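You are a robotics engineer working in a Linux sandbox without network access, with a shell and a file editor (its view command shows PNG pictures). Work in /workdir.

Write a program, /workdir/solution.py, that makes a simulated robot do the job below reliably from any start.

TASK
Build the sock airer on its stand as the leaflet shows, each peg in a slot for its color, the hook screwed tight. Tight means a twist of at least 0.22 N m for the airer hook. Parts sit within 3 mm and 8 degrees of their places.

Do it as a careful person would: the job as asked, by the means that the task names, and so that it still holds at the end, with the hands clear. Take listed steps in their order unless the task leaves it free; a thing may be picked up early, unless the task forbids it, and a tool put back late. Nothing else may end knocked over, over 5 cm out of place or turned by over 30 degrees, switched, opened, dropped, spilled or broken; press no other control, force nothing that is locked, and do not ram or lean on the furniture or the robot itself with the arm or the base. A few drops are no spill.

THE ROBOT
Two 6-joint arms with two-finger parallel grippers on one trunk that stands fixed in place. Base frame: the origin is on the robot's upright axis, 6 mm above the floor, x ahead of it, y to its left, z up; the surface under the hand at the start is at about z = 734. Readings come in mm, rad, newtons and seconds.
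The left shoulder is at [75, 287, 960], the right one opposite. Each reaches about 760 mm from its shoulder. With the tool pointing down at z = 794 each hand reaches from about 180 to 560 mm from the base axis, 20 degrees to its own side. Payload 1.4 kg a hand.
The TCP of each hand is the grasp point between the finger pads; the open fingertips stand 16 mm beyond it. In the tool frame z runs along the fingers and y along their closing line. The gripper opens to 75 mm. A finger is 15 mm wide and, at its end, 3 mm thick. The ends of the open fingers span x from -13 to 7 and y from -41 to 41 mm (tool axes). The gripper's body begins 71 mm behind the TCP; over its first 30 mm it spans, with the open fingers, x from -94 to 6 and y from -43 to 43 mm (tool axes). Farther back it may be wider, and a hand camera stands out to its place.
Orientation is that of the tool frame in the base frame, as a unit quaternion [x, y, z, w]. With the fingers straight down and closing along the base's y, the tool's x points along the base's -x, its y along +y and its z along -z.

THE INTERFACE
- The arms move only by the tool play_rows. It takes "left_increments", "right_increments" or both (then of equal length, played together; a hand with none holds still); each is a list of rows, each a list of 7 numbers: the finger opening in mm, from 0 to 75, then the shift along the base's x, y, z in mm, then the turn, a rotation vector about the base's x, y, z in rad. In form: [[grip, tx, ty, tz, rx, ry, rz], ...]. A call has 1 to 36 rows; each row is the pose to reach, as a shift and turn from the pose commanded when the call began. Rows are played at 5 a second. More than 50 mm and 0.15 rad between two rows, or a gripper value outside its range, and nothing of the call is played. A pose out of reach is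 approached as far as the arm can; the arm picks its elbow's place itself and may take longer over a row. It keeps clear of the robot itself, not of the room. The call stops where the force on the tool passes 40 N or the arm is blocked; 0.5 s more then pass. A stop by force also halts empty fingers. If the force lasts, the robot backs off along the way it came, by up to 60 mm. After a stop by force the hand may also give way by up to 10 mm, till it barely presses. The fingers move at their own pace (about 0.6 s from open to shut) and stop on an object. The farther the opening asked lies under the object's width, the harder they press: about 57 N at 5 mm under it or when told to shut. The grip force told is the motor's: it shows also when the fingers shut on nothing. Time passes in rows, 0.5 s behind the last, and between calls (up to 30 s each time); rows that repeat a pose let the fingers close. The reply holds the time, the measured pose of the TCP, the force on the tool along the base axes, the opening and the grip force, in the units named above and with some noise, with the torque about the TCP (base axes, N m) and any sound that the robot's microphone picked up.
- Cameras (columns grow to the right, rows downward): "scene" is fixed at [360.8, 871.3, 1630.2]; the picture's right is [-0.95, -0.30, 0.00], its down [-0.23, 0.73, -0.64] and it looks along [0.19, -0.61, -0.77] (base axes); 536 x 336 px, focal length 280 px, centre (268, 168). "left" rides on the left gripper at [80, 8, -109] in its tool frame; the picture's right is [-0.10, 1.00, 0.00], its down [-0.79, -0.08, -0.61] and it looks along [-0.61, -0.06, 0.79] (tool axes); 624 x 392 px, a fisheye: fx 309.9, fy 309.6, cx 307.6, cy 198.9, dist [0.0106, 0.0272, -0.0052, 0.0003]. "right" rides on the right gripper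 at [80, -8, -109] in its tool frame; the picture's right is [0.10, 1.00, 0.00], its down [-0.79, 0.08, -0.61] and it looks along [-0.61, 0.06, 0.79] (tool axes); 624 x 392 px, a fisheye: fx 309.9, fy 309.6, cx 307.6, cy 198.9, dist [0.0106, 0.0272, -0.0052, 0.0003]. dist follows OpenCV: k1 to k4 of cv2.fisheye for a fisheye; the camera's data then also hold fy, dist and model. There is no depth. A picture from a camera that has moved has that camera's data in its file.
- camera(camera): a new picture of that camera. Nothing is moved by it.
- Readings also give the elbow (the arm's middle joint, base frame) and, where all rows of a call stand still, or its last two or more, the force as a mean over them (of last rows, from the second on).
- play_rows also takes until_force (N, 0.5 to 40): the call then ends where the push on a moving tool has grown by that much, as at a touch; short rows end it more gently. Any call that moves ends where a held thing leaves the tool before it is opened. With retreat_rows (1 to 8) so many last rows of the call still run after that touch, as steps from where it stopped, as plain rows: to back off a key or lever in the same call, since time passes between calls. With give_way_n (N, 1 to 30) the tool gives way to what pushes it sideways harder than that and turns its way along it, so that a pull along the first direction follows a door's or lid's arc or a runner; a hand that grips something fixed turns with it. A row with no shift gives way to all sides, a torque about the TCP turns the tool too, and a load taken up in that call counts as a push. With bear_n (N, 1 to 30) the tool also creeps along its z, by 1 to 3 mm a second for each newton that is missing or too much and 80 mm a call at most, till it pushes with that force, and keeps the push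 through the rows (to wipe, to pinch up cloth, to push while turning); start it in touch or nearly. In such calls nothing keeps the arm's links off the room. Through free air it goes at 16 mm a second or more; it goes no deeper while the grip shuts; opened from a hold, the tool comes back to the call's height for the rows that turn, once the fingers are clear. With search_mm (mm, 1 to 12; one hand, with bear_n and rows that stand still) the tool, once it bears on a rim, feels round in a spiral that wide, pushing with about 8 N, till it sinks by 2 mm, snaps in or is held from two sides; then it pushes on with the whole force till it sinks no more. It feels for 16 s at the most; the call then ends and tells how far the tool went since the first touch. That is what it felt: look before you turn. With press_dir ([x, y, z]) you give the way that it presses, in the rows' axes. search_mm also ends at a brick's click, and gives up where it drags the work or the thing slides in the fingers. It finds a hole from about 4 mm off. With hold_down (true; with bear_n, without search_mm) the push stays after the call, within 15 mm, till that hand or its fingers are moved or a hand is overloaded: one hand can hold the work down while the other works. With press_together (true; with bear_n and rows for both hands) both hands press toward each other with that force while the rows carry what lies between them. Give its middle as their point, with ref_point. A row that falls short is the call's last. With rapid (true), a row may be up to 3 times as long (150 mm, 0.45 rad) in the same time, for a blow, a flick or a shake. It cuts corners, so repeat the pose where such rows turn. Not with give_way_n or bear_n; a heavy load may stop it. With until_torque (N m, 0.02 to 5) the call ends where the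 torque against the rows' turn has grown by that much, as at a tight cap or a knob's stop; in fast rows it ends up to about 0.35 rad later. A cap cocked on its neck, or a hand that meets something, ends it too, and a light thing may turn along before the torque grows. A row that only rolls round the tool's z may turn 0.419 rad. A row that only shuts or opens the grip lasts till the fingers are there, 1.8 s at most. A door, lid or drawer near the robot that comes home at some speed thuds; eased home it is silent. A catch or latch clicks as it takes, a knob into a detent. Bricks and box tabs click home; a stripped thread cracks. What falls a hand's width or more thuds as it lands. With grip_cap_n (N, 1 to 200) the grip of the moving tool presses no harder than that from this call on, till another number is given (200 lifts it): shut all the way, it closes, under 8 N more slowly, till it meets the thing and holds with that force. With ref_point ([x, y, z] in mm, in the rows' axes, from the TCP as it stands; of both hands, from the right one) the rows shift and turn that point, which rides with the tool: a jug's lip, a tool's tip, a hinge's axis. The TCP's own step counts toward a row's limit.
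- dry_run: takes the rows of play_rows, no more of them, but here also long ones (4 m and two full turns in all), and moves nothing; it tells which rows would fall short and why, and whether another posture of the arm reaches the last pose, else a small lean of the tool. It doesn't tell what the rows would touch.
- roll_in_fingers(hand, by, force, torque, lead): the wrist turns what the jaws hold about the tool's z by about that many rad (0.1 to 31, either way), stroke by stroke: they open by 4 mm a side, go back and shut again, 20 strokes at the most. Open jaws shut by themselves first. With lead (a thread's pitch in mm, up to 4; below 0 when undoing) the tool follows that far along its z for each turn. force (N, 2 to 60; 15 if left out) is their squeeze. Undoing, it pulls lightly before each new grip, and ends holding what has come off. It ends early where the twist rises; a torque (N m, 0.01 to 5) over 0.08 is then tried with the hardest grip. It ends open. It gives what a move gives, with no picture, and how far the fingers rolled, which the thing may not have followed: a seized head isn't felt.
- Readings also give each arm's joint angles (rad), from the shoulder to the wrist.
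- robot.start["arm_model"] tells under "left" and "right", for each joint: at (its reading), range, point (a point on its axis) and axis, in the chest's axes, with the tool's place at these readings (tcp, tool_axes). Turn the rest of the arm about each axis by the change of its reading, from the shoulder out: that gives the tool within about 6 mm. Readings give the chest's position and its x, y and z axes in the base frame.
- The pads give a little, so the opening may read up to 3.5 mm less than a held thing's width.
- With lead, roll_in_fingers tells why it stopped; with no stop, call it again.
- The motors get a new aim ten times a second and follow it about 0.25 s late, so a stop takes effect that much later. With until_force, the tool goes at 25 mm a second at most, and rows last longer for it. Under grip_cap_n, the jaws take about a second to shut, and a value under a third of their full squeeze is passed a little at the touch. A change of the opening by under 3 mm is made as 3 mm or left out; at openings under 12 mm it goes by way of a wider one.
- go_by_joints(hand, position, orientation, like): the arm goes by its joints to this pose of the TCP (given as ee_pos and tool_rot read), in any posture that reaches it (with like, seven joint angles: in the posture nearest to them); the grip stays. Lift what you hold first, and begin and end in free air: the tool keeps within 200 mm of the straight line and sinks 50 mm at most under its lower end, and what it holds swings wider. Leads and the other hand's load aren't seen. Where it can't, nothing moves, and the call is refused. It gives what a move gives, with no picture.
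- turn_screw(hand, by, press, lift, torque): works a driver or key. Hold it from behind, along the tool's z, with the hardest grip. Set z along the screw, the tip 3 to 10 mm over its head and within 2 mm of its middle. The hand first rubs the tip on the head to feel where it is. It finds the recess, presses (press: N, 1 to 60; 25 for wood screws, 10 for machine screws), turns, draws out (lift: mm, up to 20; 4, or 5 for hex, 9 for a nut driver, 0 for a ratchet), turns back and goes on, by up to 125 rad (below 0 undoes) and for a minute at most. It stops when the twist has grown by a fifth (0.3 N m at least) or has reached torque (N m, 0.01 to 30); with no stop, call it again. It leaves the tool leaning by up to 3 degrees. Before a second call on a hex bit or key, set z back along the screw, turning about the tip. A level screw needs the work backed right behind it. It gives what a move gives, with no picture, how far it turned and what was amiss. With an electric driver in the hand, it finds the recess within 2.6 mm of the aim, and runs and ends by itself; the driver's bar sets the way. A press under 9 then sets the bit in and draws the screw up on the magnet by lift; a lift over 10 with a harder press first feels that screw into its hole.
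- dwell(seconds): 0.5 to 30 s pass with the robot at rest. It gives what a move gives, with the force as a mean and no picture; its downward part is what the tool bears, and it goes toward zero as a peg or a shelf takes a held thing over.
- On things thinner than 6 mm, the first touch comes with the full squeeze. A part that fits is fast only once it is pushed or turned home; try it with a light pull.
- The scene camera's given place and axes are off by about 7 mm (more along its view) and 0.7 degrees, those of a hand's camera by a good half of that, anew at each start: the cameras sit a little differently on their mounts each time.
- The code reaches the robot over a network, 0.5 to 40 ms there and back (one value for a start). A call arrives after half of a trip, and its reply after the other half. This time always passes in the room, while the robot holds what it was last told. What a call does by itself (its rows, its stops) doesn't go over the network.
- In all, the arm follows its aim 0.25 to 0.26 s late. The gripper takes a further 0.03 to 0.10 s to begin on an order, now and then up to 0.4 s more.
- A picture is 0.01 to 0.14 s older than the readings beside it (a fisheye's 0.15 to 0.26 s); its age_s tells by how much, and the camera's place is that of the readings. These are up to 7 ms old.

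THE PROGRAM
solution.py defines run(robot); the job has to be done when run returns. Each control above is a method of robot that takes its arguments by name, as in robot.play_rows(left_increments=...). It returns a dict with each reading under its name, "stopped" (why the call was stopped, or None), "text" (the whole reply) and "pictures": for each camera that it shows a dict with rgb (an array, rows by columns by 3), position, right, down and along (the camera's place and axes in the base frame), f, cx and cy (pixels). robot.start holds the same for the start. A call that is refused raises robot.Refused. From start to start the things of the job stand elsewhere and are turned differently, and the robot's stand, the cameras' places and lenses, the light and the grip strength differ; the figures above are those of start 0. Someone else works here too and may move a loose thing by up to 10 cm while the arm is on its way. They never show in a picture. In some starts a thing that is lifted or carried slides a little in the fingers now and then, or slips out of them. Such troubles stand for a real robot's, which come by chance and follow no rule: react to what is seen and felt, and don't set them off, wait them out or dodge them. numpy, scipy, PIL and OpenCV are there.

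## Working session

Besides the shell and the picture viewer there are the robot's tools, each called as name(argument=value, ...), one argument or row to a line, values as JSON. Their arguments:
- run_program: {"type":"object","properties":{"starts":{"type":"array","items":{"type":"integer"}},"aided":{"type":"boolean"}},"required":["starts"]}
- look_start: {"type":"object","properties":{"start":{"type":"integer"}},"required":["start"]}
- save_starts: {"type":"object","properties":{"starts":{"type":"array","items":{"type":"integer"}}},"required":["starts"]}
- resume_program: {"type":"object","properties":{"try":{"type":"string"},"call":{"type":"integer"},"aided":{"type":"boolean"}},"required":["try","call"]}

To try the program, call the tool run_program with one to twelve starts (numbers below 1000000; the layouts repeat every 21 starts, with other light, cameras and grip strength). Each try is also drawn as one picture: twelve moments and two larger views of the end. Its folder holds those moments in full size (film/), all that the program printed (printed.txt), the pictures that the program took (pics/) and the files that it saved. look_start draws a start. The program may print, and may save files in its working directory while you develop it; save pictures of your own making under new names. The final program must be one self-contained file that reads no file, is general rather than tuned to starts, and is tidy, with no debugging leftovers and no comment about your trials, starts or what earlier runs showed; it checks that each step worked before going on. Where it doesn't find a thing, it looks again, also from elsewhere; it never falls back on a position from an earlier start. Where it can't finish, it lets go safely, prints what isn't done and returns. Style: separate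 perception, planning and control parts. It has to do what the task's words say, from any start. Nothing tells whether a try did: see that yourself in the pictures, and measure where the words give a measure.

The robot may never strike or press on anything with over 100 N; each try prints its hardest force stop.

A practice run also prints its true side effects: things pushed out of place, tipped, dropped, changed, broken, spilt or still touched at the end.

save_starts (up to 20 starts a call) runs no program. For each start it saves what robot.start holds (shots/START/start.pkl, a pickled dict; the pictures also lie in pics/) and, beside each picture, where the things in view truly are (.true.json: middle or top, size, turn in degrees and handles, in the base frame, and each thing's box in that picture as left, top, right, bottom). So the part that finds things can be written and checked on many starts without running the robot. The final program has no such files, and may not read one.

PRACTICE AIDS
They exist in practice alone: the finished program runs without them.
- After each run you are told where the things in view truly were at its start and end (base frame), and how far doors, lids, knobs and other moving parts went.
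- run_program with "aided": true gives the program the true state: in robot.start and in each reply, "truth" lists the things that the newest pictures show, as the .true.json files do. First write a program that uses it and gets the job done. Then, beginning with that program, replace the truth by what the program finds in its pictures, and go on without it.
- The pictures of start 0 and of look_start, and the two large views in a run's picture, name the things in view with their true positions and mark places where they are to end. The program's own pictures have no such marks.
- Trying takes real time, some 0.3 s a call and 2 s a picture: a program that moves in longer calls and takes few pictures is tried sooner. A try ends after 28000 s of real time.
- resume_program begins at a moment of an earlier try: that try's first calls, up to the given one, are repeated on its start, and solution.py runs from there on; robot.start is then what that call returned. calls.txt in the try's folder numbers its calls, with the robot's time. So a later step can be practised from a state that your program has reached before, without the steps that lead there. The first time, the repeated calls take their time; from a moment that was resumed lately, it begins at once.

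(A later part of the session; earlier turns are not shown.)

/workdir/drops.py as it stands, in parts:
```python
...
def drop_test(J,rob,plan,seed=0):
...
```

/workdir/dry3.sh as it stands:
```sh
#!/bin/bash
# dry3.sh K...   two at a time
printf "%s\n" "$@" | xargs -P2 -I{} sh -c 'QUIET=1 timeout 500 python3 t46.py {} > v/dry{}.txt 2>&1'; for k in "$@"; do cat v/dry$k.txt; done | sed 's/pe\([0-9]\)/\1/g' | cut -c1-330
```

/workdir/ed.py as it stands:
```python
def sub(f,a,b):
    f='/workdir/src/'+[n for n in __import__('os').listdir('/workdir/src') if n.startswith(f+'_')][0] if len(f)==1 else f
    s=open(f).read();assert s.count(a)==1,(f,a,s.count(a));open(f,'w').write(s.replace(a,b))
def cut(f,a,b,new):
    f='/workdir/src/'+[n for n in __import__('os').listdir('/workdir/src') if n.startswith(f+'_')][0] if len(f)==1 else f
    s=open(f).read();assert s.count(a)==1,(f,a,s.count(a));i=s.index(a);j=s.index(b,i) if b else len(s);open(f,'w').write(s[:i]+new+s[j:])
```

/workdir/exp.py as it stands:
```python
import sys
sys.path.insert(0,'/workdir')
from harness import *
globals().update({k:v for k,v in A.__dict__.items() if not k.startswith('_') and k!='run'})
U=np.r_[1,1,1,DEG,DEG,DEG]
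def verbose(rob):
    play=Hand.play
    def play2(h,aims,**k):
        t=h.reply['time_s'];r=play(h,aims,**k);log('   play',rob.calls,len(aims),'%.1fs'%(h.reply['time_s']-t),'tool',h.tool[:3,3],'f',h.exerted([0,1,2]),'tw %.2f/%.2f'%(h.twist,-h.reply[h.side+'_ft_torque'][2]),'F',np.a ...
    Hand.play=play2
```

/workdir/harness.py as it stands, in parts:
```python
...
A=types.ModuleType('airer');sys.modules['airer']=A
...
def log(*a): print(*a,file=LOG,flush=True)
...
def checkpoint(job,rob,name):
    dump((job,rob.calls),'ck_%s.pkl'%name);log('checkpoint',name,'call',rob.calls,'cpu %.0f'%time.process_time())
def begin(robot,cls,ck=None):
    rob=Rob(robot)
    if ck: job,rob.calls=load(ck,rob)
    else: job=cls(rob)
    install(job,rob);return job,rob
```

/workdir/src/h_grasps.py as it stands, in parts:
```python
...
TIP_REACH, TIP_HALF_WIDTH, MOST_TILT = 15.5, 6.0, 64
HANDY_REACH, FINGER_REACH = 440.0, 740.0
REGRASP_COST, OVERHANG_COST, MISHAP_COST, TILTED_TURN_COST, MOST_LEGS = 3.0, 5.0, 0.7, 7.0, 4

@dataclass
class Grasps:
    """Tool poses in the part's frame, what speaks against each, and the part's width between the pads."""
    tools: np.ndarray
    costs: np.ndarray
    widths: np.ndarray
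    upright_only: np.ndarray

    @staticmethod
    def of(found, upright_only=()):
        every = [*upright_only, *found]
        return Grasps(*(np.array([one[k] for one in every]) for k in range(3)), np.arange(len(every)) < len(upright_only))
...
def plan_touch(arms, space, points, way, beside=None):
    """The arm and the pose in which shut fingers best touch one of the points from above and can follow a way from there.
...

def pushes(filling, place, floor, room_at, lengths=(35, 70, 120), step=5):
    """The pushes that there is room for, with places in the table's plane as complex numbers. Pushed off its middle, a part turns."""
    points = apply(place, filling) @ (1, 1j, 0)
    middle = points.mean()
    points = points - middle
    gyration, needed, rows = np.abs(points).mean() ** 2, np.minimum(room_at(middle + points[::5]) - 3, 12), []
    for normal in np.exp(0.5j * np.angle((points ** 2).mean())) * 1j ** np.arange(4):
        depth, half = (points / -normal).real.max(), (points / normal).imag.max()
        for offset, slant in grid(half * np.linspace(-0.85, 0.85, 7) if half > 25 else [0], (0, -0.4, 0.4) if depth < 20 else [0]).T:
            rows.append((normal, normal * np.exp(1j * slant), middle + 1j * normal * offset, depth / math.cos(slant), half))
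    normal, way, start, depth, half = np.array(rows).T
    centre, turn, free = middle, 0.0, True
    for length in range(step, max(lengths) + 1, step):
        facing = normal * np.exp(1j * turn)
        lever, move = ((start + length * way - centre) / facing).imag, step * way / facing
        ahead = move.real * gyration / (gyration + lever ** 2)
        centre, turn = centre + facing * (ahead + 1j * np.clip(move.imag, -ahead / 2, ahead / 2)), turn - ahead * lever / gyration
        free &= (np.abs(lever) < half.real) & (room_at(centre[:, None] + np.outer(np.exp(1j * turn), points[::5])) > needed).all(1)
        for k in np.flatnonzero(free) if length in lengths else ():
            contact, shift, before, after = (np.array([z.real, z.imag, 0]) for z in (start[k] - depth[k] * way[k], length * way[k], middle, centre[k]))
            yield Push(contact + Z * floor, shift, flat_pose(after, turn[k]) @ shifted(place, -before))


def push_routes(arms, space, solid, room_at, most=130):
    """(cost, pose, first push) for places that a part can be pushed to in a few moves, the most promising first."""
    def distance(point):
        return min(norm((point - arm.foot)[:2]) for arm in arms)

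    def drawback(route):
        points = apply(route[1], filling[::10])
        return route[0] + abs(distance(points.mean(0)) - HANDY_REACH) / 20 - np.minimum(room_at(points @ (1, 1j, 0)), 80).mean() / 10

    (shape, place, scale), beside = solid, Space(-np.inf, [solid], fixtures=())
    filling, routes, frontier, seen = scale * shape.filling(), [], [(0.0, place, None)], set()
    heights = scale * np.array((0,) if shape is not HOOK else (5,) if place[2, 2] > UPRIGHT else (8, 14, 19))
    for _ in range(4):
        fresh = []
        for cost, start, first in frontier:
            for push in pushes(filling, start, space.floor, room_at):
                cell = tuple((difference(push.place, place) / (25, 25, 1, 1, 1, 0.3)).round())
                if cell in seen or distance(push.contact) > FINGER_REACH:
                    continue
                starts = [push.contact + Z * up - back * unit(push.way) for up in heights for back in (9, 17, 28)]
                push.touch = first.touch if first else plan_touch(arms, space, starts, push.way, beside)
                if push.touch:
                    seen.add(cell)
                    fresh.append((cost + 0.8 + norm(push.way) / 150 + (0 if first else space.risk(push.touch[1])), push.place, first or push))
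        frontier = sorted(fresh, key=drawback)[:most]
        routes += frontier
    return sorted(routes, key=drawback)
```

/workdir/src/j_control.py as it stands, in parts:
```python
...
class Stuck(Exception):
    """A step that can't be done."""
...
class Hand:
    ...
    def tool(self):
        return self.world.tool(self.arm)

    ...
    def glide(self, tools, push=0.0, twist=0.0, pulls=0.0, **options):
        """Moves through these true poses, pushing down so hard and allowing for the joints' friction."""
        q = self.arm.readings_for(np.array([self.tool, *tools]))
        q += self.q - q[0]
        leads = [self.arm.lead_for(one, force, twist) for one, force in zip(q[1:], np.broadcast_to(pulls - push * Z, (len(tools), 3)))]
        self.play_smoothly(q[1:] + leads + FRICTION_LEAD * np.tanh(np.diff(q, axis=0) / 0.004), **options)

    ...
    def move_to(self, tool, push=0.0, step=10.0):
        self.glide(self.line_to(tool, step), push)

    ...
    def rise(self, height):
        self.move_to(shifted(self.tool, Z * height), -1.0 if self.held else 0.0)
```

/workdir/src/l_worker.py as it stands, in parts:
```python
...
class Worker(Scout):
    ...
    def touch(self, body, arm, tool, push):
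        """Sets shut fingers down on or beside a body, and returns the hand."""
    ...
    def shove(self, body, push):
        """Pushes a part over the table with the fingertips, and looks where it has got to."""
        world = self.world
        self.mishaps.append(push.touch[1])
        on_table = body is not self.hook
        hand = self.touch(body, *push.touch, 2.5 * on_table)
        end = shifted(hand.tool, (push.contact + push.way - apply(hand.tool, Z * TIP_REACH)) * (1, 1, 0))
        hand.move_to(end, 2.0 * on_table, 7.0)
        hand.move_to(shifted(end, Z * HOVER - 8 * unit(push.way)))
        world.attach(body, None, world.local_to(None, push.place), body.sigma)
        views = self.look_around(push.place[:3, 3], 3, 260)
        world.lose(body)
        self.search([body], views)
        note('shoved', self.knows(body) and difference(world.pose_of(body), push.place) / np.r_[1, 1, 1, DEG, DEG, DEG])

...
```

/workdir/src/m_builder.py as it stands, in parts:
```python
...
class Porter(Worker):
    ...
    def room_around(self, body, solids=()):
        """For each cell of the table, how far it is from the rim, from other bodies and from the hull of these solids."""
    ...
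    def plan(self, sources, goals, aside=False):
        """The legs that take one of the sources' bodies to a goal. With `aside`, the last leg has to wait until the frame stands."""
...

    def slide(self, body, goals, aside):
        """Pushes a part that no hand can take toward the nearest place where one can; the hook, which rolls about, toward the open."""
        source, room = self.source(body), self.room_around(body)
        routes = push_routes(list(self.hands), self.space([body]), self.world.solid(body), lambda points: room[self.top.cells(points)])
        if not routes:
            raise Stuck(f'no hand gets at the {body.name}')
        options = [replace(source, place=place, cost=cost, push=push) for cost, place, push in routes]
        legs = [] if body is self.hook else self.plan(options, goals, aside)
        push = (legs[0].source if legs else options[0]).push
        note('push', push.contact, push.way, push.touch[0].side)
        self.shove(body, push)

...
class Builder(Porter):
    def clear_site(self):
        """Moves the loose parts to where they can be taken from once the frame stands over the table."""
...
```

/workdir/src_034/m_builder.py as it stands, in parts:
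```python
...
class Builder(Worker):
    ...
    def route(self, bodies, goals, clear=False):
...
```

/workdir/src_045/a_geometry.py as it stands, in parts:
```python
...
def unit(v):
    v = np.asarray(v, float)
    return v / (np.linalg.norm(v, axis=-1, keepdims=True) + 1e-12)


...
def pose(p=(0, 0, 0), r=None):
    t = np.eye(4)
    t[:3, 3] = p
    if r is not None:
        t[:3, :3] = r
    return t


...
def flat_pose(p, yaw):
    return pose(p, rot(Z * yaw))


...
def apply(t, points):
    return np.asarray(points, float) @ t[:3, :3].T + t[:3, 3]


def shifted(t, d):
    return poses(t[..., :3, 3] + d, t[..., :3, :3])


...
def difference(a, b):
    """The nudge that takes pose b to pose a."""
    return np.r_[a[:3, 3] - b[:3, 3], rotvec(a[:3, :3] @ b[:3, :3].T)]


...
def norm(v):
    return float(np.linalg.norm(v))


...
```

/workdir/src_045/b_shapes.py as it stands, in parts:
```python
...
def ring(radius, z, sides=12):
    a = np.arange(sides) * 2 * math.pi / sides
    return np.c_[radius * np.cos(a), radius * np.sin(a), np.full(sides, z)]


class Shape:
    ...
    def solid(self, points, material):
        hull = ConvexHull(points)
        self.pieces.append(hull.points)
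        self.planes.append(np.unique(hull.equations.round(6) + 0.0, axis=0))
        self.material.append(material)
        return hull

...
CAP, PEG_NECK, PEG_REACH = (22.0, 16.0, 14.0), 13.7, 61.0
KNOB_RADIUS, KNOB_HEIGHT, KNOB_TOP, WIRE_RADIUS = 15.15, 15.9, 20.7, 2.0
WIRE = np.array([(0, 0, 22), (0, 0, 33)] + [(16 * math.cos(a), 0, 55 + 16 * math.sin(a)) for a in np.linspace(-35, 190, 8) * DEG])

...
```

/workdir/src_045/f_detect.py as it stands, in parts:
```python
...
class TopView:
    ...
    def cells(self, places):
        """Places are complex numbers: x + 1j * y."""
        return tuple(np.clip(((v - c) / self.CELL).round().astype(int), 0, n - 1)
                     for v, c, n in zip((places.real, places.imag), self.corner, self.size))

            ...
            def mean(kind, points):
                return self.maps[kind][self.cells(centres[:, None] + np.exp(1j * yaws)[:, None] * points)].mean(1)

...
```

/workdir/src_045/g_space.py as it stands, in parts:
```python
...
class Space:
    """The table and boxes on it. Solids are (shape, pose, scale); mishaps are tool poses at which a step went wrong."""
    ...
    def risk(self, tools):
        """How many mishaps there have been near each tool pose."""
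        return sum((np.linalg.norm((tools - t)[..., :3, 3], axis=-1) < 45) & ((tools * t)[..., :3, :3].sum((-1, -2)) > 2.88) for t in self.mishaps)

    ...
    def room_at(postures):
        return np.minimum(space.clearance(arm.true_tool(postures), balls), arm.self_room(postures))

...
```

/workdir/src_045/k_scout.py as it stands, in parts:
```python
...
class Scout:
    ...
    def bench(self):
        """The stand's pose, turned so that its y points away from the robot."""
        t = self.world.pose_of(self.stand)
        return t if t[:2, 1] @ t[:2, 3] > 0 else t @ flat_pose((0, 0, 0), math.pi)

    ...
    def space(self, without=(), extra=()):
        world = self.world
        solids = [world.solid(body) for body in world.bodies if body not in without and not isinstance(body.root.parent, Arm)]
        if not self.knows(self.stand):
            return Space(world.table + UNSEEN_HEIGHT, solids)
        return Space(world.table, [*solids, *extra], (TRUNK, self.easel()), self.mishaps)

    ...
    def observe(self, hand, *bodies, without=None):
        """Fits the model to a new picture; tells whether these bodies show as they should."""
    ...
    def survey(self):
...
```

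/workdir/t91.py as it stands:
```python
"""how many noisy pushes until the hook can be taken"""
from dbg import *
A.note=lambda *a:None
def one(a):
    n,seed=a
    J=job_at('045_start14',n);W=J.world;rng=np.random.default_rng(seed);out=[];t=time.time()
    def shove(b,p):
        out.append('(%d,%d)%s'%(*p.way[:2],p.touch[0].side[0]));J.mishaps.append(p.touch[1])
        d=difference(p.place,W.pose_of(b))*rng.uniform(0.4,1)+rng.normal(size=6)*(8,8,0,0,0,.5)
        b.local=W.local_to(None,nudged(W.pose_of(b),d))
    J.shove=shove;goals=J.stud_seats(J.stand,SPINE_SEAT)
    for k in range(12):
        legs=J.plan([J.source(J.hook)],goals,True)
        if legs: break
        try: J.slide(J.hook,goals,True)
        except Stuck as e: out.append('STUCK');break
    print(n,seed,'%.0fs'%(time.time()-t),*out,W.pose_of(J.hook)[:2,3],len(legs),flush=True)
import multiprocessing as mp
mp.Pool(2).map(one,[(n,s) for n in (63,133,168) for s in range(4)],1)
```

```bash
cd /workdir; grep -n "^def ring" -A3 src/*.py; cat > e.py <<'E'
from ed import *
sub('b',"KNOB_RADIUS, KNOB_HEIGHT, KNOB_TOP, WIRE_RADIUS = 15.15, 15.9, 20.7, 2.0","KNOB_RADIUS, KNOB_HEIGHT, KNOB_TOP, WIRE_RADIUS, LOOP_HEIGHT = 15.15, 15.9, 20.7, 2.0, 55.0")
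sub('b',"0, 55 + 16 * math.sin(a))","0, LOOP_HEIGHT + 16 * math.sin(a))")
cut('h',"@dataclass\nclass Push:","def pushes(",'''@dataclass
class Push:
    """A fingertip's way over the table from where it meets a part, and the part's pose after it."""
    contact: np.ndarray
    way: np.ndarray
    place: np.ndarray
    in_loop: bool = False
    touch: tuple = None  # the arm and the tool's first pose


''')
cut('h',"def push_routes(",None,'''def tows(place, scale, floor, room_at):
    """The ways in which a fingertip in the lying hook's loop can draw it along. The knob trails behind."""
    loop, knob = (apply(place, Z * scale * height) * (1, 1, 0) + Z * floor for height in (LOOP_HEIGHT, KNOB_TOP / 2))
    for way in np.vstack([ring(length, 0) for length in PUSH_LENGTHS]):
        rooms = room_at(np.linspace([loop, knob], [loop + way, knob + way], 8) @ (1, 1j, 0))
        if (rooms > np.minimum(rooms[0] - 3, 30)).all():
            turn = np.angle((loop + way - knob) @ (1, 1j, 0) / ((loop - knob) @ (1, 1j, 0)))
            yield Push(loop, way, flat_pose(loop + way, turn) @ shifted(place, -loop), in_loop=True)


def push_routes(arms, space, solid, room_at, moves, most=130):
    """(cost, pose, first push) for places that a part can be pushed to in so many moves, the most promising first."""
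    def distance(point):
        return min(norm((point - arm.foot)[:2]) for arm in arms)

    def drawback(route):
        points = apply(route[1], filling[::10])
        return route[0] + abs(distance(points.mean(0)) - HANDY_REACH) / 20 - np.minimum(room_at(points @ (1, 1j, 0)), 80).mean() / 10

    def touch_for(push):
        if push.in_loop:
            return plan_touch(arms, space, [push.contact], push.way)
        starts = [push.contact + Z * up - back * unit(push.way) for up in heights for back in (9, 17, 28)]
        return plan_touch(arms, space, starts, push.way, Space(-np.inf, [solid], fixtures=()))

    shape, place, scale = solid
    filling, routes, frontier, seen = scale * shape.filling(), [], [(0.0, place, None)], set()
    has_loop = shape is HOOK and place[2, 2] < UPRIGHT
    heights = scale * np.array((8, 14, 19) if has_loop else (5,) if shape is HOOK else (0,))
    for _ in range(moves):
        fresh = []
        for cost, start, first in frontier:
            for push in (*(tows(start, scale, space.floor, room_at) if has_loop else ()), *pushes(filling, start, space.floor, room_at)):
                cell = tuple((difference(push.place, place) / (25, 25, 1, 1, 1, 0.3)).round())
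                if cell in seen or distance(push.contact) > FINGER_REACH:
                    continue
                push.touch = first.touch if first else touch_for(push)
                if push.touch:
                    seen.add(cell)
                    effort = 0.8 * (not push.in_loop) + norm(push.way) / 150 + (0 if first else space.risk(push.touch[1]))
                    fresh.append((cost + effort, push.place, first or push))
        frontier = sorted(fresh, key=drawback)[:most]
        routes += frontier
    return sorted(routes, key=drawback)
''')
sub('h',"def pushes(filling, place, floor, room_at, lengths=(35, 70, 120), step=5):","def pushes(filling, place, floor, room_at, step=5):")
sub('h',"range(step, max(lengths) + 1, step)","range(step, max(PUSH_LENGTHS) + 1, step)")
sub('h',"if length in lengths else","if length in PUSH_LENGTHS else")
sub('h',"HANDY_REACH, FINGER_REACH = 440.0, 740.0","HANDY_REACH, FINGER_REACH, PUSH_LENGTHS = 440.0, 740.0, (35, 70, 120)")
cut('m',"    def slide(self","        note('push'",'''    def slide(self, body, goals, aside):
        """Pushes a part that no hand can take toward a place where one can. The hook rolls as it likes, and is just brought nearer."""
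        source, room, moves = self.source(body), self.room_around(body), 1 if body is self.hook else 4
        routes = push_routes(list(self.hands), self.space([body]), self.world.solid(body), lambda points: room[self.top.cells(points)], moves)
        if not routes:
            raise Stuck(f'no hand gets at the {body.name}')
        options = [replace(source, place=place, cost=cost, push=push) for cost, place, push in routes]
        legs = self.plan(options, goals, aside) if moves > 1 else []
        push = (legs[0].source if legs else options[0]).push
''')
sub('m',"note('push', push.contact, push.way, push.touch[0].side)","note('push', push.contact, push.way, push.in_loop, push.touch[0].side)")
sub('l',"on_table = body is not self.hook","on_table = push.in_loop or body is not self.hook")
sub('/workdir/t91.py',"p.touch[0].side[0]));","p.touch[0].side[0]+'o'*p.in_loop));")
E
python3 e.py && time python3 t91.py && ./dry3.sh 14 16 | cut -c1-200
```

```text
src/b_shapes.py:12:def ring(radius, z, sides=12):
src/b_shapes.py-13-    a = np.arange(sides) * 2 * math.pi / sides
src/b_shapes.py-14-    return np.c_[radius * np.cos(a), radius * np.sin(a), np.full(sides, z)]
src/b_shapes.py-15-
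63 1 11s (-60,34)ro [724.9 -61.9] 3
63 0 15s (-60,34)ro (-35,0)ro [682.1 -58.8] 2
63 3 14s (-60,34)ro [705.7 -73.2] 3
63 2 19s (-60,34)ro (-66,-22)r [692.3 -89.1] 3
133 1 10s (-17,-30)ro [682.2 -57.6] 3
133 2 17s (-17,-30)ro (-32,-12)r [664.6 -72.8] 3
133 0 36s (-17,-30)ro (-17,-30)ro (30,-17)ro (-17,30)ro (0,-35)ro [659.6 -87.8] 2
133 3 10s (-17,-30)ro [664.  -56.1] 3
168 1 4s (-34,6)r [684.9 -64.4] 2
168 2 4s (-34,6)r [677.4 -70.4] 2
168 0 14s (-34,6)r (-1,-34)r (8,-34)r STUCK [ 663.7 -124. ] 0
168 3 11s (-34,6)r (23,-25)r (25,-23)r [677.8 -50.2] 2
14 47s PUSHho(17,-30)r62 rho53_ | lsp48 | lcr32 lcr32 lcr48 | rco48^6.0 lco56 | lho44T100 screw l48/132 | l56^3.1Pl34 l36 r22R r52^2.3Pr46 r45 r33 r20xR l36 | l56^3.1Pl46 r60^3.1Pr64 r11R l48^2.5Pl52 
Leaving a slot for later: no hand gets the peg to its place
16 53s PUSHho(6,34)r59 lho44_ PUSHco(34,-6)r44 | lsp16_ rsp48 | lcr32 lcr40 lcr48 | rco48^6.0 rco56 | lho44T100 screw l48/120 | l40 r48 r49 r12R l64 r33 | l56^3.1Pl52 r11R l52^2.8Pl52 r57^3.1Pr58 r45 
real	1m27.555s
user	2m42.173s
sys	0m2.137s
```

```bash
cd /workdir; cat > solution.py <<'E'
import sys
sys.path.insert(0,'/workdir')
from exp import *
import traceback,drops
def stand_test(J,rob):
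    W=J.world;b=J.bench();J.clear_site()
    for body,frame,spots in ((J.stand,b,[((s*50,-45,45),Y) for s in (1,-1)]+[((s*85,0,55),-s*X) for s in (1,-1)]),):
        for p,d in spots:
            way=frame[:3,:3]@d;plan=plan_touch(list(J.hands),J.space(),[apply(frame,np.array(p,float))],8*way)
            if plan: break
        hand=J.touch(body,*plan,0.0);q=hand.q;t0=hand.tool
        for f in (3,6,9,12,16,20,25):
            hand.glide([pose(hand.tool[:3,3]*(1,1,0)+t0[:3,3]*Z,t0[:3,:3])],pulls=f*way);hand.glide([pose(hand.tool[:3,3]*(1,1,0)+t0[:3,3]*Z,t0[:3,:3])],pulls=f*way)
            print(p,f,'N: went %.1f'%((hand.tool-t0)[:3,3]@way),'F %.1f'%(np.array(hand.reply[hand.side+'_ft_force'])@way))
        hand.move_to(t0);hand.rise(50);print('stand still there',J.observe(hand,body),hand.view.support.get(body))
def run(robot):
    J,rob=begin(robot,Builder);verbose(rob);A.print=lambda *a:(log('PRINT',rob.calls,*a),print(rob.calls,*a))
    k=int(os.getcwd().split('start')[-1].split('/')[0])
    B=A.Builder;A.Builder=lambda r:(setattr(A,"Builder",B),J)[1]
    try:
        if k==24: A.Builder=B;J.survey();stand_test(J,rob)
        elif k in (27,31): A.Builder=B;J.survey();drops.drop_test(J,rob,[('hook',w) for w in ('table','stand','rack','stand','table','rack')],k)
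        else: A.run(rob)
    except Exception: log(traceback.format_exc());raise
    finally: checkpoint(J,rob,'end')
E
rm -rf src_046; cp -r src src_046
```

```text
(no output)
```

run_program(
  starts=[14,35,37,34,22,24,27,31],
  aided=true,
)

```text
start 14: the program ran to its end; ended at 2988 s after 1734 calls; force stops 0; side effects: none; picture: runs/047_start14/film.png
truly, at the start (base frame, mm): airer spine middle [572.0, 232.0, 768.0], turned -165.0 degrees; cross bar middle [573.0, 351.0, 750.0], turned -8.0 degrees; cross bar middle [554.0, 486.0, 750.0], turned -1.0 degrees; cross bar middle [660.0, 583.0, 750.0], turned 170.0 degrees; cover strip middle [522.0, -463.0, 749.0], turned -11.0 degrees; red hanging peg middle [569.0, -269.0, 788.0], turned -90.0 degrees; red hanging peg middle [466.0, -213.0, 788.0], turned -90.0 degrees; yellow hanging peg middle [415.0, -157.0, 788.0], turned -90.0 degrees; yellow hanging peg middle [415.0, -268.0, 788.0], turned -90.0 degrees; yellow hanging peg middle [466.0, -324.0, 788.0], turned -90.0 degrees; yellow hanging peg middle [518.0, -158.0, 788.0], turned -90.0 degrees; yellow hanging peg middle [517.0, -268.0, 788.0], turned -90.0 degrees; yellow hanging peg middle [568.0, -324.0, 788.0], turned -90.0 degrees; blue hanging peg middle [415.0, -213.0, 788.0], turned -90.0 degrees; blue hanging peg middle [415.0, -324.0, 788.0], turned -90.0 degrees; blue hanging peg middle [466.0, -158.0, 788.0], turned -90.0 degrees
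truly, at the end (base frame, mm): airer spine middle [572.0, 84.0, 845.0], turned 90.0 degrees; cross bar middle [573.0, 84.0, 841.0], turned -1.0 degrees; cross bar middle [572.0, 187.0, 841.0], turned 1.0 degrees; cross bar middle [572.0, -19.0, 841.0], turned -179.0 degrees; cover strip middle [572.0, 84.0, 852.0], turned 90.0 degrees; red hanging peg middle [573.0, 236.0, 812.0], turned -88.0 degrees; red hanging peg middle [573.0, -67.0, 811.0], turned -91.0 degrees; yellow hanging peg middle [634.0, 82.0, 823.0], turned -1.0 degrees; yellow hanging peg middle [633.0, 188.0, 824.0], turned 1.0 degrees; yellow hanging peg middle [512.0, 85.0, 824.0], turned 0.0 degrees; yellow hanging peg middle [633.0, -17.0, 823.0], turned -179.0 degrees; yellow hanging peg middle [510.0, 186.0, 824.0], turned 3.0 degrees; yellow hanging peg middle [510.0, -18.0, 825.0], turned 1.0 degrees; blue hanging peg middle [691.0, 82.0, 824.0], turned -2.0 degrees; blue hanging peg middle [454.0, -20.0, 824.0], turned -180.0 degrees; blue hanging peg middle [690.0, 187.0, 824.0], turned 1.0 degrees
63 Done: looking round
194 Done: clearing the site
226 Done: the spine on the stand
284 Trying again: the cross bar slipped out of the fingers
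360 Done: the cross bars
422 Done: the cover strip
664 Done: the hook screwed tight
991 Done: the yellow pegs
1260 Trying again: the fingers did not get round the peg
1279 Trying again: the peg slipped out of the fingers
1384 Done: the blue pegs
1492 Done: the red pegs
1506 Done: every peg seen in its slot
1579 A cross bar is left a little askew: it takes too many moves
1702 A cross bar is left a little askew: it takes too many moves
1733 Done: the cross bars set square

start 35: the program ran to its end; ended at 2827 s after 1673 calls; force stops 0; side effects: none; picture: runs/047_start35/film.png
truly, at the start (base frame, mm): airer spine middle [572.0, 232.0, 768.0], turned -165.0 degrees; cross bar middle [573.0, 351.0, 750.0], turned -8.0 degrees; cross bar middle [554.0, 486.0, 750.0], turned -1.0 degrees; cross bar middle [660.0, 583.0, 750.0], turned 170.0 degrees; cover strip middle [522.0, -463.0, 749.0], turned -11.0 degrees; red hanging peg middle [569.0, -269.0, 788.0], turned -90.0 degrees; red hanging peg middle [466.0, -213.0, 788.0], turned -90.0 degrees; yellow hanging peg middle [415.0, -157.0, 788.0], turned -90.0 degrees; yellow hanging peg middle [415.0, -268.0, 788.0], turned -90.0 degrees; yellow hanging peg middle [466.0, -324.0, 788.0], turned -90.0 degrees; yellow hanging peg middle [518.0, -158.0, 788.0], turned -90.0 degrees; yellow hanging peg middle [517.0, -268.0, 788.0], turned -90.0 degrees; yellow hanging peg middle [568.0, -324.0, 788.0], turned -90.0 degrees; blue hanging peg middle [415.0, -213.0, 788.0], turned -90.0 degrees; blue hanging peg middle [415.0, -324.0, 788.0], turned -90.0 degrees; blue hanging peg middle [466.0, -158.0, 788.0], turned -90.0 degrees
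truly, at the end (base frame, mm): airer spine middle [572.0, 84.0, 845.0], turned 90.0 degrees; cross bar middle [572.0, 187.0, 841.0], turned 1.0 degrees; cross bar middle [573.0, 84.0, 841.0], turned -1.0 degrees; cross bar middle [573.0, -19.0, 841.0], turned -179.0 degrees; cover strip middle [572.0, 84.0, 852.0], turned 90.0 degrees; red hanging peg middle [572.0, 236.0, 812.0], turned -89.0 degrees; red hanging peg middle [573.0, -67.0, 812.0], turned -89.0 degrees; yellow hanging peg middle [634.0, 187.0, 824.0], turned 1.0 degrees; yellow hanging peg middle [634.0, 83.0, 824.0], turned -1.0 degrees; yellow hanging peg middle [512.0, -19.0, 824.0], turned 1.0 degrees; yellow hanging peg middle [635.0, -17.0, 824.0], turned -180.0 degrees; yellow hanging peg middle [510.0, 85.0, 824.0], turned 0.0 degrees; yellow hanging peg middle [510.0, 186.0, 824.0], turned 0.0 degrees; blue hanging peg middle [691.0, 81.0, 824.0], turned -1.0 degrees; blue hanging peg middle [689.0, 188.0, 823.0], turned 1.0 degrees; blue hanging peg middle [455.0, 86.0, 824.0], turned -179.0 degrees
60 Done: looking round
111 Done: clearing the site
143 Done: the spine on the stand
238 Done: the cross bars
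307 Done: the cover strip
596 Done: the hook screwed tight
968 Done: the yellow pegs
1297 Done: the blue pegs
1403 Done: the red pegs
1418 Done: every peg seen in its slot
1549 A cross bar is left a little askew: it takes too many moves
1651 A cross bar is left a little askew: it takes too many moves
1672 Done: the cross bars set square

start 37: the program ran to its end; ended at 3107 s after 1603 calls; force stops 0; side effects: none; picture: runs/047_start37/film.png
truly, at the start (base frame, mm): airer spine middle [576.0, 228.0, 768.0], turned 175.0 degrees; cross bar middle [632.0, 325.0, 751.0], turned -6.0 degrees; cross bar middle [596.0, 403.0, 751.0], turned -2.0 degrees; cross bar middle [624.0, 557.0, 751.0], turned -17.0 degrees; cover strip middle [643.0, -210.0, 751.0], turned -99.0 degrees; red hanging peg middle [546.0, -296.0, 787.0], turned -95.0 degrees; red hanging peg middle [455.0, -236.0, 787.0], turned -95.0 degrees; yellow hanging peg middle [412.0, -180.0, 787.0], turned -95.0 degrees; yellow hanging peg middle [402.0, -283.0, 787.0], turned -95.0 degrees; yellow hanging peg middle [445.0, -339.0, 787.0], turned -95.0 degrees; yellow hanging peg middle [507.0, -188.0, 787.0], turned -95.0 degrees; yellow hanging peg middle [498.0, -292.0, 787.0], turned -95.0 degrees; yellow hanging peg middle [541.0, -348.0, 787.0], turned -95.0 degrees; blue hanging peg middle [407.0, -231.0, 787.0], turned -95.0 degrees; blue hanging peg middle [397.0, -335.0, 787.0], turned -95.0 degrees; blue hanging peg middle [459.0, -184.0, 787.0], turned -95.0 degrees
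truly, at the end (base frame, mm): airer spine middle [586.0, 52.0, 840.0], turned 84.0 degrees; cross bar middle [586.0, 52.0, 837.0], turned -6.0 degrees; cross bar middle [576.0, -44.0, 837.0], turned -7.0 degrees; cross bar middle [596.0, 148.0, 837.0], turned -5.0 degrees; cover strip middle [585.0, 53.0, 848.0], turned -96.0 degrees; red hanging peg middle [600.0, 194.0, 810.0], turned 83.0 degrees; red hanging peg middle [571.0, -89.0, 810.0], turned -96.0 degrees; yellow hanging peg middle [654.0, 142.0, 822.0], turned -6.0 degrees; yellow hanging peg middle [634.0, -51.0, 821.0], turned 172.0 degrees; yellow hanging peg middle [520.0, -37.0, 821.0], turned 172.0 degrees; yellow hanging peg middle [539.0, 153.0, 821.0], turned 175.0 degrees; yellow hanging peg middle [530.0, 58.0, 821.0], turned 173.0 degrees; yellow hanging peg middle [541.0, -348.0, 787.0], turned -95.0 degrees; blue hanging peg middle [697.0, 41.0, 821.0], turned -6.0 degrees; blue hanging peg middle [705.0, 139.0, 821.0], turned -5.0 degrees; blue hanging peg middle [467.0, -30.0, 821.0], turned 172.0 degrees
62 Done: looking round
113 Trying again: the hook is not where it was
241 Done: clearing the site
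317 Done: the spine on the stand
402 Done: the cross bars
436 Done: the cover strip
438 Trying again: the hook is not where it was
809 Done: the hook screwed tight
809 Leaving a slot for later: no hand gets the peg to its place
922 Trying again: the peg slipped out of the fingers
1050 Done: the yellow pegs
1321 Trying again: the peg slipped out of the fingers
1441 Done: the blue pegs
1559 Done: the red pegs
1574 Leaving a slot for later: no hand gets the peg to its place
1588 Leaving a slot for later: no hand gets the peg to its place
1602 Not done, as 1 of the slots lack their peg: every peg seen in its slot, the cross bars set square

start 34: the program ran to its end; ended at 2407 s after 1446 calls; force stops 0; side effects: none; picture: runs/047_start34/film.png
truly, at the start (base frame, mm): airer spine middle [567.0, 216.0, 753.0], turned 14.0 degrees; cross bar middle [539.0, 317.0, 736.0], turned -8.0 degrees; cross bar middle [568.0, 385.0, 736.0], turned -2.0 degrees; cross bar middle [514.0, 457.0, 736.0], turned -170.0 degrees; cover strip middle [429.0, 39.0, 735.0], turned 65.0 degrees; red hanging peg middle [547.0, -322.0, 771.0], turned -92.0 degrees; red hanging peg middle [454.0, -267.0, 771.0], turned -92.0 degrees; yellow hanging peg middle [409.0, -214.0, 771.0], turned -92.0 degrees; yellow hanging peg middle [404.0, -316.0, 771.0], turned -92.0 degrees; yellow hanging peg middle [450.0, -369.0, 771.0], turned -92.0 degrees; yellow hanging peg middle [503.0, -218.0, 771.0], turned -92.0 degrees; yellow hanging peg middle [499.0, -320.0, 771.0], turned -92.0 degrees; yellow hanging peg middle [544.0, -373.0, 771.0], turned -92.0 degrees; blue hanging peg middle [407.0, -265.0, 771.0], turned -92.0 degrees; blue hanging peg middle [402.0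, -367.0, 771.0], turned -92.0 degrees; blue hanging peg middle [456.0, -216.0, 771.0], turned -92.0 degrees
truly, at the end (base frame, mm): airer spine middle [570.0, 27.0, 824.0], turned 88.0 degrees; cross bar middle [567.0, -67.0, 821.0], turned -2.0 degrees; cross bar middle [572.0, 123.0, 821.0], turned -2.0 degrees; cross bar middle [569.0, 27.0, 821.0], turned 178.0 degrees; cover strip middle [570.0, 28.0, 831.0], turned 88.0 degrees; red hanging peg middle [575.0, 168.0, 794.0], turned -91.0 degrees; red hanging peg middle [566.0, -112.0, 794.0], turned -94.0 degrees; yellow hanging peg middle [626.0, 26.0, 805.0], turned -2.0 degrees; yellow hanging peg middle [629.0, 121.0, 805.0], turned -2.0 degrees; yellow hanging peg middle [512.0, 29.0, 805.0], turned -2.0 degrees; yellow hanging peg middle [624.0, -70.0, 805.0], turned 178.0 degrees; yellow hanging peg middle [510.0, -65.0, 805.0], turned -2.0 degrees; yellow hanging peg middle [515.0, 124.0, 805.0], turned -2.0 degrees; blue hanging peg middle [678.0, 24.0, 805.0], turned -2.0 degrees; blue hanging peg middle [681.0, 119.0, 805.0], turned 178.0 degrees; blue hanging peg middle [461.0, 31.0, 805.0], turned 179.0 degrees
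61 Done: looking round
114 Done: clearing the site
142 Done: the spine on the stand
230 Done: the cross bars
260 Done: the cover strip
272 Trying again: the fingers did not get round the hook
558 Done: the hook screwed tight
850 Done: the yellow pegs
1156 Done: the blue pegs
1265 Done: the red pegs
1278 Done: every peg seen in its slot
1352 A cross bar is left a little askew: it takes too many moves
1433 A cross bar is left a little askew: it takes too many moves
1445 Done: the cross bars set square

start 22: the program ran to its end; ended at 2104 s after 1286 calls; force stops 0; side effects: none; picture: runs/047_start22/film.png
truly, at the start (base frame, mm): airer spine middle [566.0, 324.0, 755.0], turned -1.0 degrees; cross bar middle [481.0, 219.0, 737.0], turned 11.0 degrees; cross bar middle [560.0, 590.0, 737.0], turned -30.0 degrees; cross bar middle [596.0, 436.0, 737.0], turned 168.0 degrees; cover strip middle [585.0, -79.0, 736.0], turned 89.0 degrees; red hanging peg middle [451.0, -277.0, 774.0], turned -96.0 degrees; red hanging peg middle [359.0, -213.0, 774.0], turned -96.0 degrees; yellow hanging peg middle [316.0, -155.0, 774.0], turned -96.0 degrees; yellow hanging peg middle [304.0, -260.0, 774.0], turned -96.0 degrees; yellow hanging peg middle [347.0, -319.0, 774.0], turned -96.0 degrees; yellow hanging peg middle [414.0, -166.0, 774.0], turned -96.0 degrees; yellow hanging peg middle [402.0, -271.0, 774.0], turned -96.0 degrees; yellow hanging peg middle [445.0, -330.0, 774.0], turned -96.0 degrees; blue hanging peg middle [310.0, -208.0, 774.0], turned -96.0 degrees; blue hanging peg middle [298.0, -313.0, 774.0], turned -96.0 degrees; blue hanging peg middle [365.0, -160.0, 774.0], turned -96.0 degrees
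truly, at the end (base frame, mm): airer spine middle [496.0, 71.0, 829.0], turned -96.0 degrees; cross bar middle [496.0, 71.0, 825.0], turned -7.0 degrees; cross bar middle [487.0, -27.0, 825.0], turned -6.0 degrees; cross bar middle [507.0, 170.0, 825.0], turned 175.0 degrees; cover strip middle [496.0, 72.0, 836.0], turned 84.0 degrees; red hanging peg middle [482.0, -73.0, 797.0], turned -97.0 degrees; red hanging peg middle [511.0, 216.0, 797.0], turned -95.0 degrees; yellow hanging peg middle [556.0, 65.0, 809.0], turned -7.0 degrees; yellow hanging peg middle [567.0, 165.0, 810.0], turned -5.0 degrees; yellow hanging peg middle [428.0, -20.0, 808.0], turned 173.0 degrees; yellow hanging peg middle [546.0, -34.0, 809.0], turned 173.0 degrees; yellow hanging peg middle [448.0, 175.0, 808.0], turned -5.0 degrees; yellow hanging peg middle [438.0, 78.0, 809.0], turned 173.0 degrees; blue hanging peg middle [609.0, 58.0, 808.0], turned -3.0 degrees; blue hanging peg middle [384.0, 84.0, 808.0], turned 174.0 degrees; blue hanging peg middle [620.0, 159.0, 809.0], turned -6.0 degrees
59 Done: looking round
182 Done: clearing the site
211 Done: the spine on the stand
310 Done: the cross bars
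353 Done: the cover strip
529 Done: the hook screwed tight
752 Done: the yellow pegs
999 Done: the blue pegs
1095 Done: the red pegs
1111 Done: every peg seen in its slot
1184 A cross bar is left a little askew: it takes too many moves
1285 A cross bar is left a little askew: it takes too many moves
1285 Done: the cross bars set square

start 24: the program ran to its end; ended at 319 s after 175 calls; force stops 0; side effects: none; picture: runs/047_start24/film.png
truly, at the start (base frame, mm): airer spine middle [178.0, 646.0, 766.0], turned -173.0 degrees; cross bar middle [42.0, 712.0, 749.0], turned 43.0 degrees; cross bar middle [-3.0, 787.0, 749.0], turned 50.0 degrees; cross bar middle [-97.0, 899.0, 749.0], turned 17.0 degrees; cover strip middle [493.0, 300.0, 748.0], turned 125.0 degrees; red hanging peg middle [472.0, 239.0, 786.0], turned -48.0 degrees; red hanging peg middle [361.0, 211.0, 786.0], turned -48.0 degrees; yellow hanging peg middle [287.0, 218.0, 786.0], turned -48.0 degrees; yellow hanging peg middle [360.0, 137.0, 786.0], turned -48.0 degrees; yellow hanging peg middle [434.0, 131.0, 786.0], turned -48.0 degrees; yellow hanging peg middle [362.0, 286.0, 786.0], turned -48.0 degrees; yellow hanging peg middle [435.0, 205.0, 786.0], turned -48.0 degrees; yellow hanging peg middle [508.0, 199.0, 786.0], turned -48.0 degrees; blue hanging peg middle [324.0, 178.0, 786.0], turned -48.0 degrees; blue hanging peg middle [397.0, 97.0, 786.0], turned -48.0 degrees; blue hanging peg middle [324.0, 252.0, 786.0], turned -48.0 degrees
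truly, at the end (base frame, mm): airer spine middle [178.0, 646.0, 766.0], turned -173.0 degrees; cross bar middle [42.0, 712.0, 749.0], turned 43.0 degrees; cross bar middle [-1.0, 785.0, 749.0], turned 51.0 degrees; cross bar middle [-48.0, 772.0, 749.0], turned 51.0 degrees; cover strip middle [591.0, 282.0, 748.0], turned 143.0 degrees; red hanging peg middle [472.0, 239.0, 786.0], turned -48.0 degrees; red hanging peg middle [361.0, 211.0, 786.0], turned -48.0 degrees; yellow hanging peg middle [287.0, 218.0, 786.0], turned -48.0 degrees; yellow hanging peg middle [360.0, 137.0, 786.0], turned -48.0 degrees; yellow hanging peg middle [434.0, 131.0, 786.0], turned -48.0 degrees; yellow hanging peg middle [362.0, 286.0, 786.0], turned -48.0 degrees; yellow hanging peg middle [435.0, 205.0, 786.0], turned -48.0 degrees; yellow hanging peg middle [508.0, 199.0, 786.0], turned -48.0 degrees; blue hanging peg middle [324.0, 178.0, 786.0], turned -48.0 degrees; blue hanging peg middle [397.0, 97.0, 786.0], turned -48.0 degrees; blue hanging peg middle [324.0, 252.0, 786.0], turned -48.0 degrees
(50, -45, 45) 3 N: went 17.2 F -5.2
(50, -45, 45) 6 N: went 18.1 F -6.6
(50, -45, 45) 9 N: went 18.3 F -9.6
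(50, -45, 45) 12 N: went 18.7 F -14.5
(50, -45, 45) 16 N: went 19.6 F -18.1
(50, -45, 45) 20 N: went 20.3 F -21.5
(50, -45, 45) 25 N: went 21.0 F -26.5
stand still there True Support(count=64, share=0.90625, cross_count=26, cross_share=0.7692307692307693)

start 27: the program ran to its end; ended at 1132 s after 538 calls; force stops 0; side effects: none; picture: runs/047_start27/film.png
truly, at the start (base frame, mm): airer spine middle [469.0, 379.0, 770.0], turned -173.0 degrees; cross bar middle [438.0, 463.0, 754.0], turned -8.0 degrees; cross bar middle [596.0, 526.0, 754.0], turned 168.0 degrees; cross bar middle [531.0, 619.0, 754.0], turned 169.0 degrees; cover strip middle [683.0, -192.0, 753.0], turned 17.0 degrees; red hanging peg middle [444.0, -174.0, 788.0], turned -95.0 degrees; red hanging peg middle [355.0, -115.0, 788.0], turned -95.0 degrees; yellow hanging peg middle [313.0, -61.0, 788.0], turned -95.0 degrees; yellow hanging peg middle [305.0, -162.0, 788.0], turned -95.0 degrees; yellow hanging peg middle [347.0, -216.0, 788.0], turned -95.0 degrees; yellow hanging peg middle [406.0, -69.0, 788.0], turned -95.0 degrees; yellow hanging peg middle [398.0, -170.0, 788.0], turned -95.0 degrees; yellow hanging peg middle [440.0, -224.0, 788.0], turned -95.0 degrees; blue hanging peg middle [309.0, -111.0, 788.0], turned -95.0 degrees; blue hanging peg middle [300.0, -212.0, 788.0], turned -95.0 degrees; blue hanging peg middle [360.0, -65.0, 788.0], turned -95.0 degrees
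truly, at the end (base frame, mm): airer spine middle [469.0, 379.0, 770.0], turned -173.0 degrees; cross bar middle [438.0, 463.0, 754.0], turned -8.0 degrees; cross bar middle [596.0, 526.0, 754.0], turned 168.0 degrees; cross bar middle [531.0, 619.0, 754.0], turned 169.0 degrees; cover strip middle [683.0, -192.0, 753.0], turned 17.0 degrees; red hanging peg middle [444.0, -174.0, 788.0], turned -95.0 degrees; red hanging peg middle [355.0, -115.0, 788.0], turned -95.0 degrees; yellow hanging peg middle [313.0, -61.0, 788.0], turned -95.0 degrees; yellow hanging peg middle [305.0, -161.0, 788.0], turned -95.0 degrees; yellow hanging peg middle [347.0, -216.0, 788.0], turned -95.0 degrees; yellow hanging peg middle [406.0, -69.0, 788.0], turned -95.0 degrees; yellow hanging peg middle [398.0, -170.0, 788.0], turned -95.0 degrees; yellow hanging peg middle [440.0, -224.0, 788.0], turned -95.0 degrees; blue hanging peg middle [308.0, -111.0, 788.0], turned -95.0 degrees; blue hanging peg middle [300.0, -212.0, 788.0], turned -95.0 degrees; blue hanging peg middle [360.0, -65.0, 788.0], turned -95.0 degrees
71 Trying again: dropped hook over table [403.6 125.2 793.2]
92 Trying again: stopped in row 3 (left hand): the held thing left the tool; the commanded pose is now the measured one
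98 Trying again: the hook is not where it was
133 Trying again: the hook did not stay where it was put
167 recovered
183 Trying again: dropped hook over stand [419.5 163.4 884.4]
238 recovered
255 Trying again: dropped hook over rack [ 348.8 -144.9  886.6]
296 recovered
309 Trying again: dropped hook over stand [425.1 138.4 887.6]
424 STUCK dropped hook over stand [425.1 138.4 887.6]
538 Trying again: dropped hook over table [415.7  18.  793.2]
538 STUCK dropped hook over table [415.7  18.  793.2]

start 31: the program ran to its end; ended at 881 s after 396 calls; force stops 0; side effects: none; picture: runs/047_start31/film.png
truly, at the start (base frame, mm): airer spine middle [458.0, 428.0, 761.0], turned 176.0 degrees; cross bar middle [506.0, 522.0, 744.0], turned -16.0 degrees; cross bar middle [418.0, 381.0, 744.0], turned 176.0 degrees; cross bar middle [459.0, 666.0, 744.0], turned -22.0 degrees; cover strip middle [625.0, -210.0, 743.0], turned 84.0 degrees; red hanging peg middle [452.0, -170.0, 779.0], turned -93.0 degrees; red hanging peg middle [361.0, -114.0, 779.0], turned -93.0 degrees; yellow hanging peg middle [317.0, -60.0, 779.0], turned -93.0 degrees; yellow hanging peg middle [311.0, -162.0, 779.0], turned -93.0 degrees; yellow hanging peg middle [355.0, -215.0, 779.0], turned -93.0 degrees; yellow hanging peg middle [411.0, -66.0, 779.0], turned -93.0 degrees; yellow hanging peg middle [405.0, -168.0, 779.0], turned -93.0 degrees; yellow hanging peg middle [449.0, -221.0, 779.0], turned -93.0 degrees; blue hanging peg middle [314.0, -111.0, 779.0], turned -93.0 degrees; blue hanging peg middle [308.0, -213.0, 779.0], turned -93.0 degrees; blue hanging peg middle [364.0, -63.0, 779.0], turned -93.0 degrees
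truly, at the end (base frame, mm): airer spine middle [458.0, 428.0, 761.0], turned 176.0 degrees; cross bar middle [506.0, 522.0, 744.0], turned -16.0 degrees; cross bar middle [418.0, 381.0, 744.0], turned 176.0 degrees; cross bar middle [459.0, 666.0, 744.0], turned -22.0 degrees; cover strip middle [625.0, -210.0, 743.0], turned 84.0 degrees; red hanging peg middle [452.0, -170.0, 779.0], turned -93.0 degrees; red hanging peg middle [361.0, -114.0, 779.0], turned -93.0 degrees; yellow hanging peg middle [317.0, -60.0, 779.0], turned -93.0 degrees; yellow hanging peg middle [311.0, -162.0, 779.0], turned -93.0 degrees; yellow hanging peg middle [355.0, -215.0, 779.0], turned -93.0 degrees; yellow hanging peg middle [411.0, -65.0, 779.0], turned -93.0 degrees; yellow hanging peg middle [405.0, -168.0, 779.0], turned -93.0 degrees; yellow hanging peg middle [449.0, -221.0, 779.0], turned -93.0 degrees; blue hanging peg middle [314.0, -111.0, 779.0], turned -93.0 degrees; blue hanging peg middle [308.0, -213.0, 779.0], turned -93.0 degrees; blue hanging peg middle [364.0, -63.0, 779.0], turned -93.0 degrees
79 Trying again: dropped hook over table [557.4 441.9 870. ]
166 recovered
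178 Trying again: dropped hook over stand [519.7 158.7 863.2]
254 Trying again: the hook is not where it was
304 STUCK the hook is not where it was
359 Trying again: the fingers did not get round the hook
377 Trying again: dropped hook over rack [ 407.2 -126.8  865. ]
396 STUCK no hand gets at the hook
396 STUCK no hand gets at the hook
396 STUCK no hand gets at the hook
396 STUCK no hand gets at the hook
```

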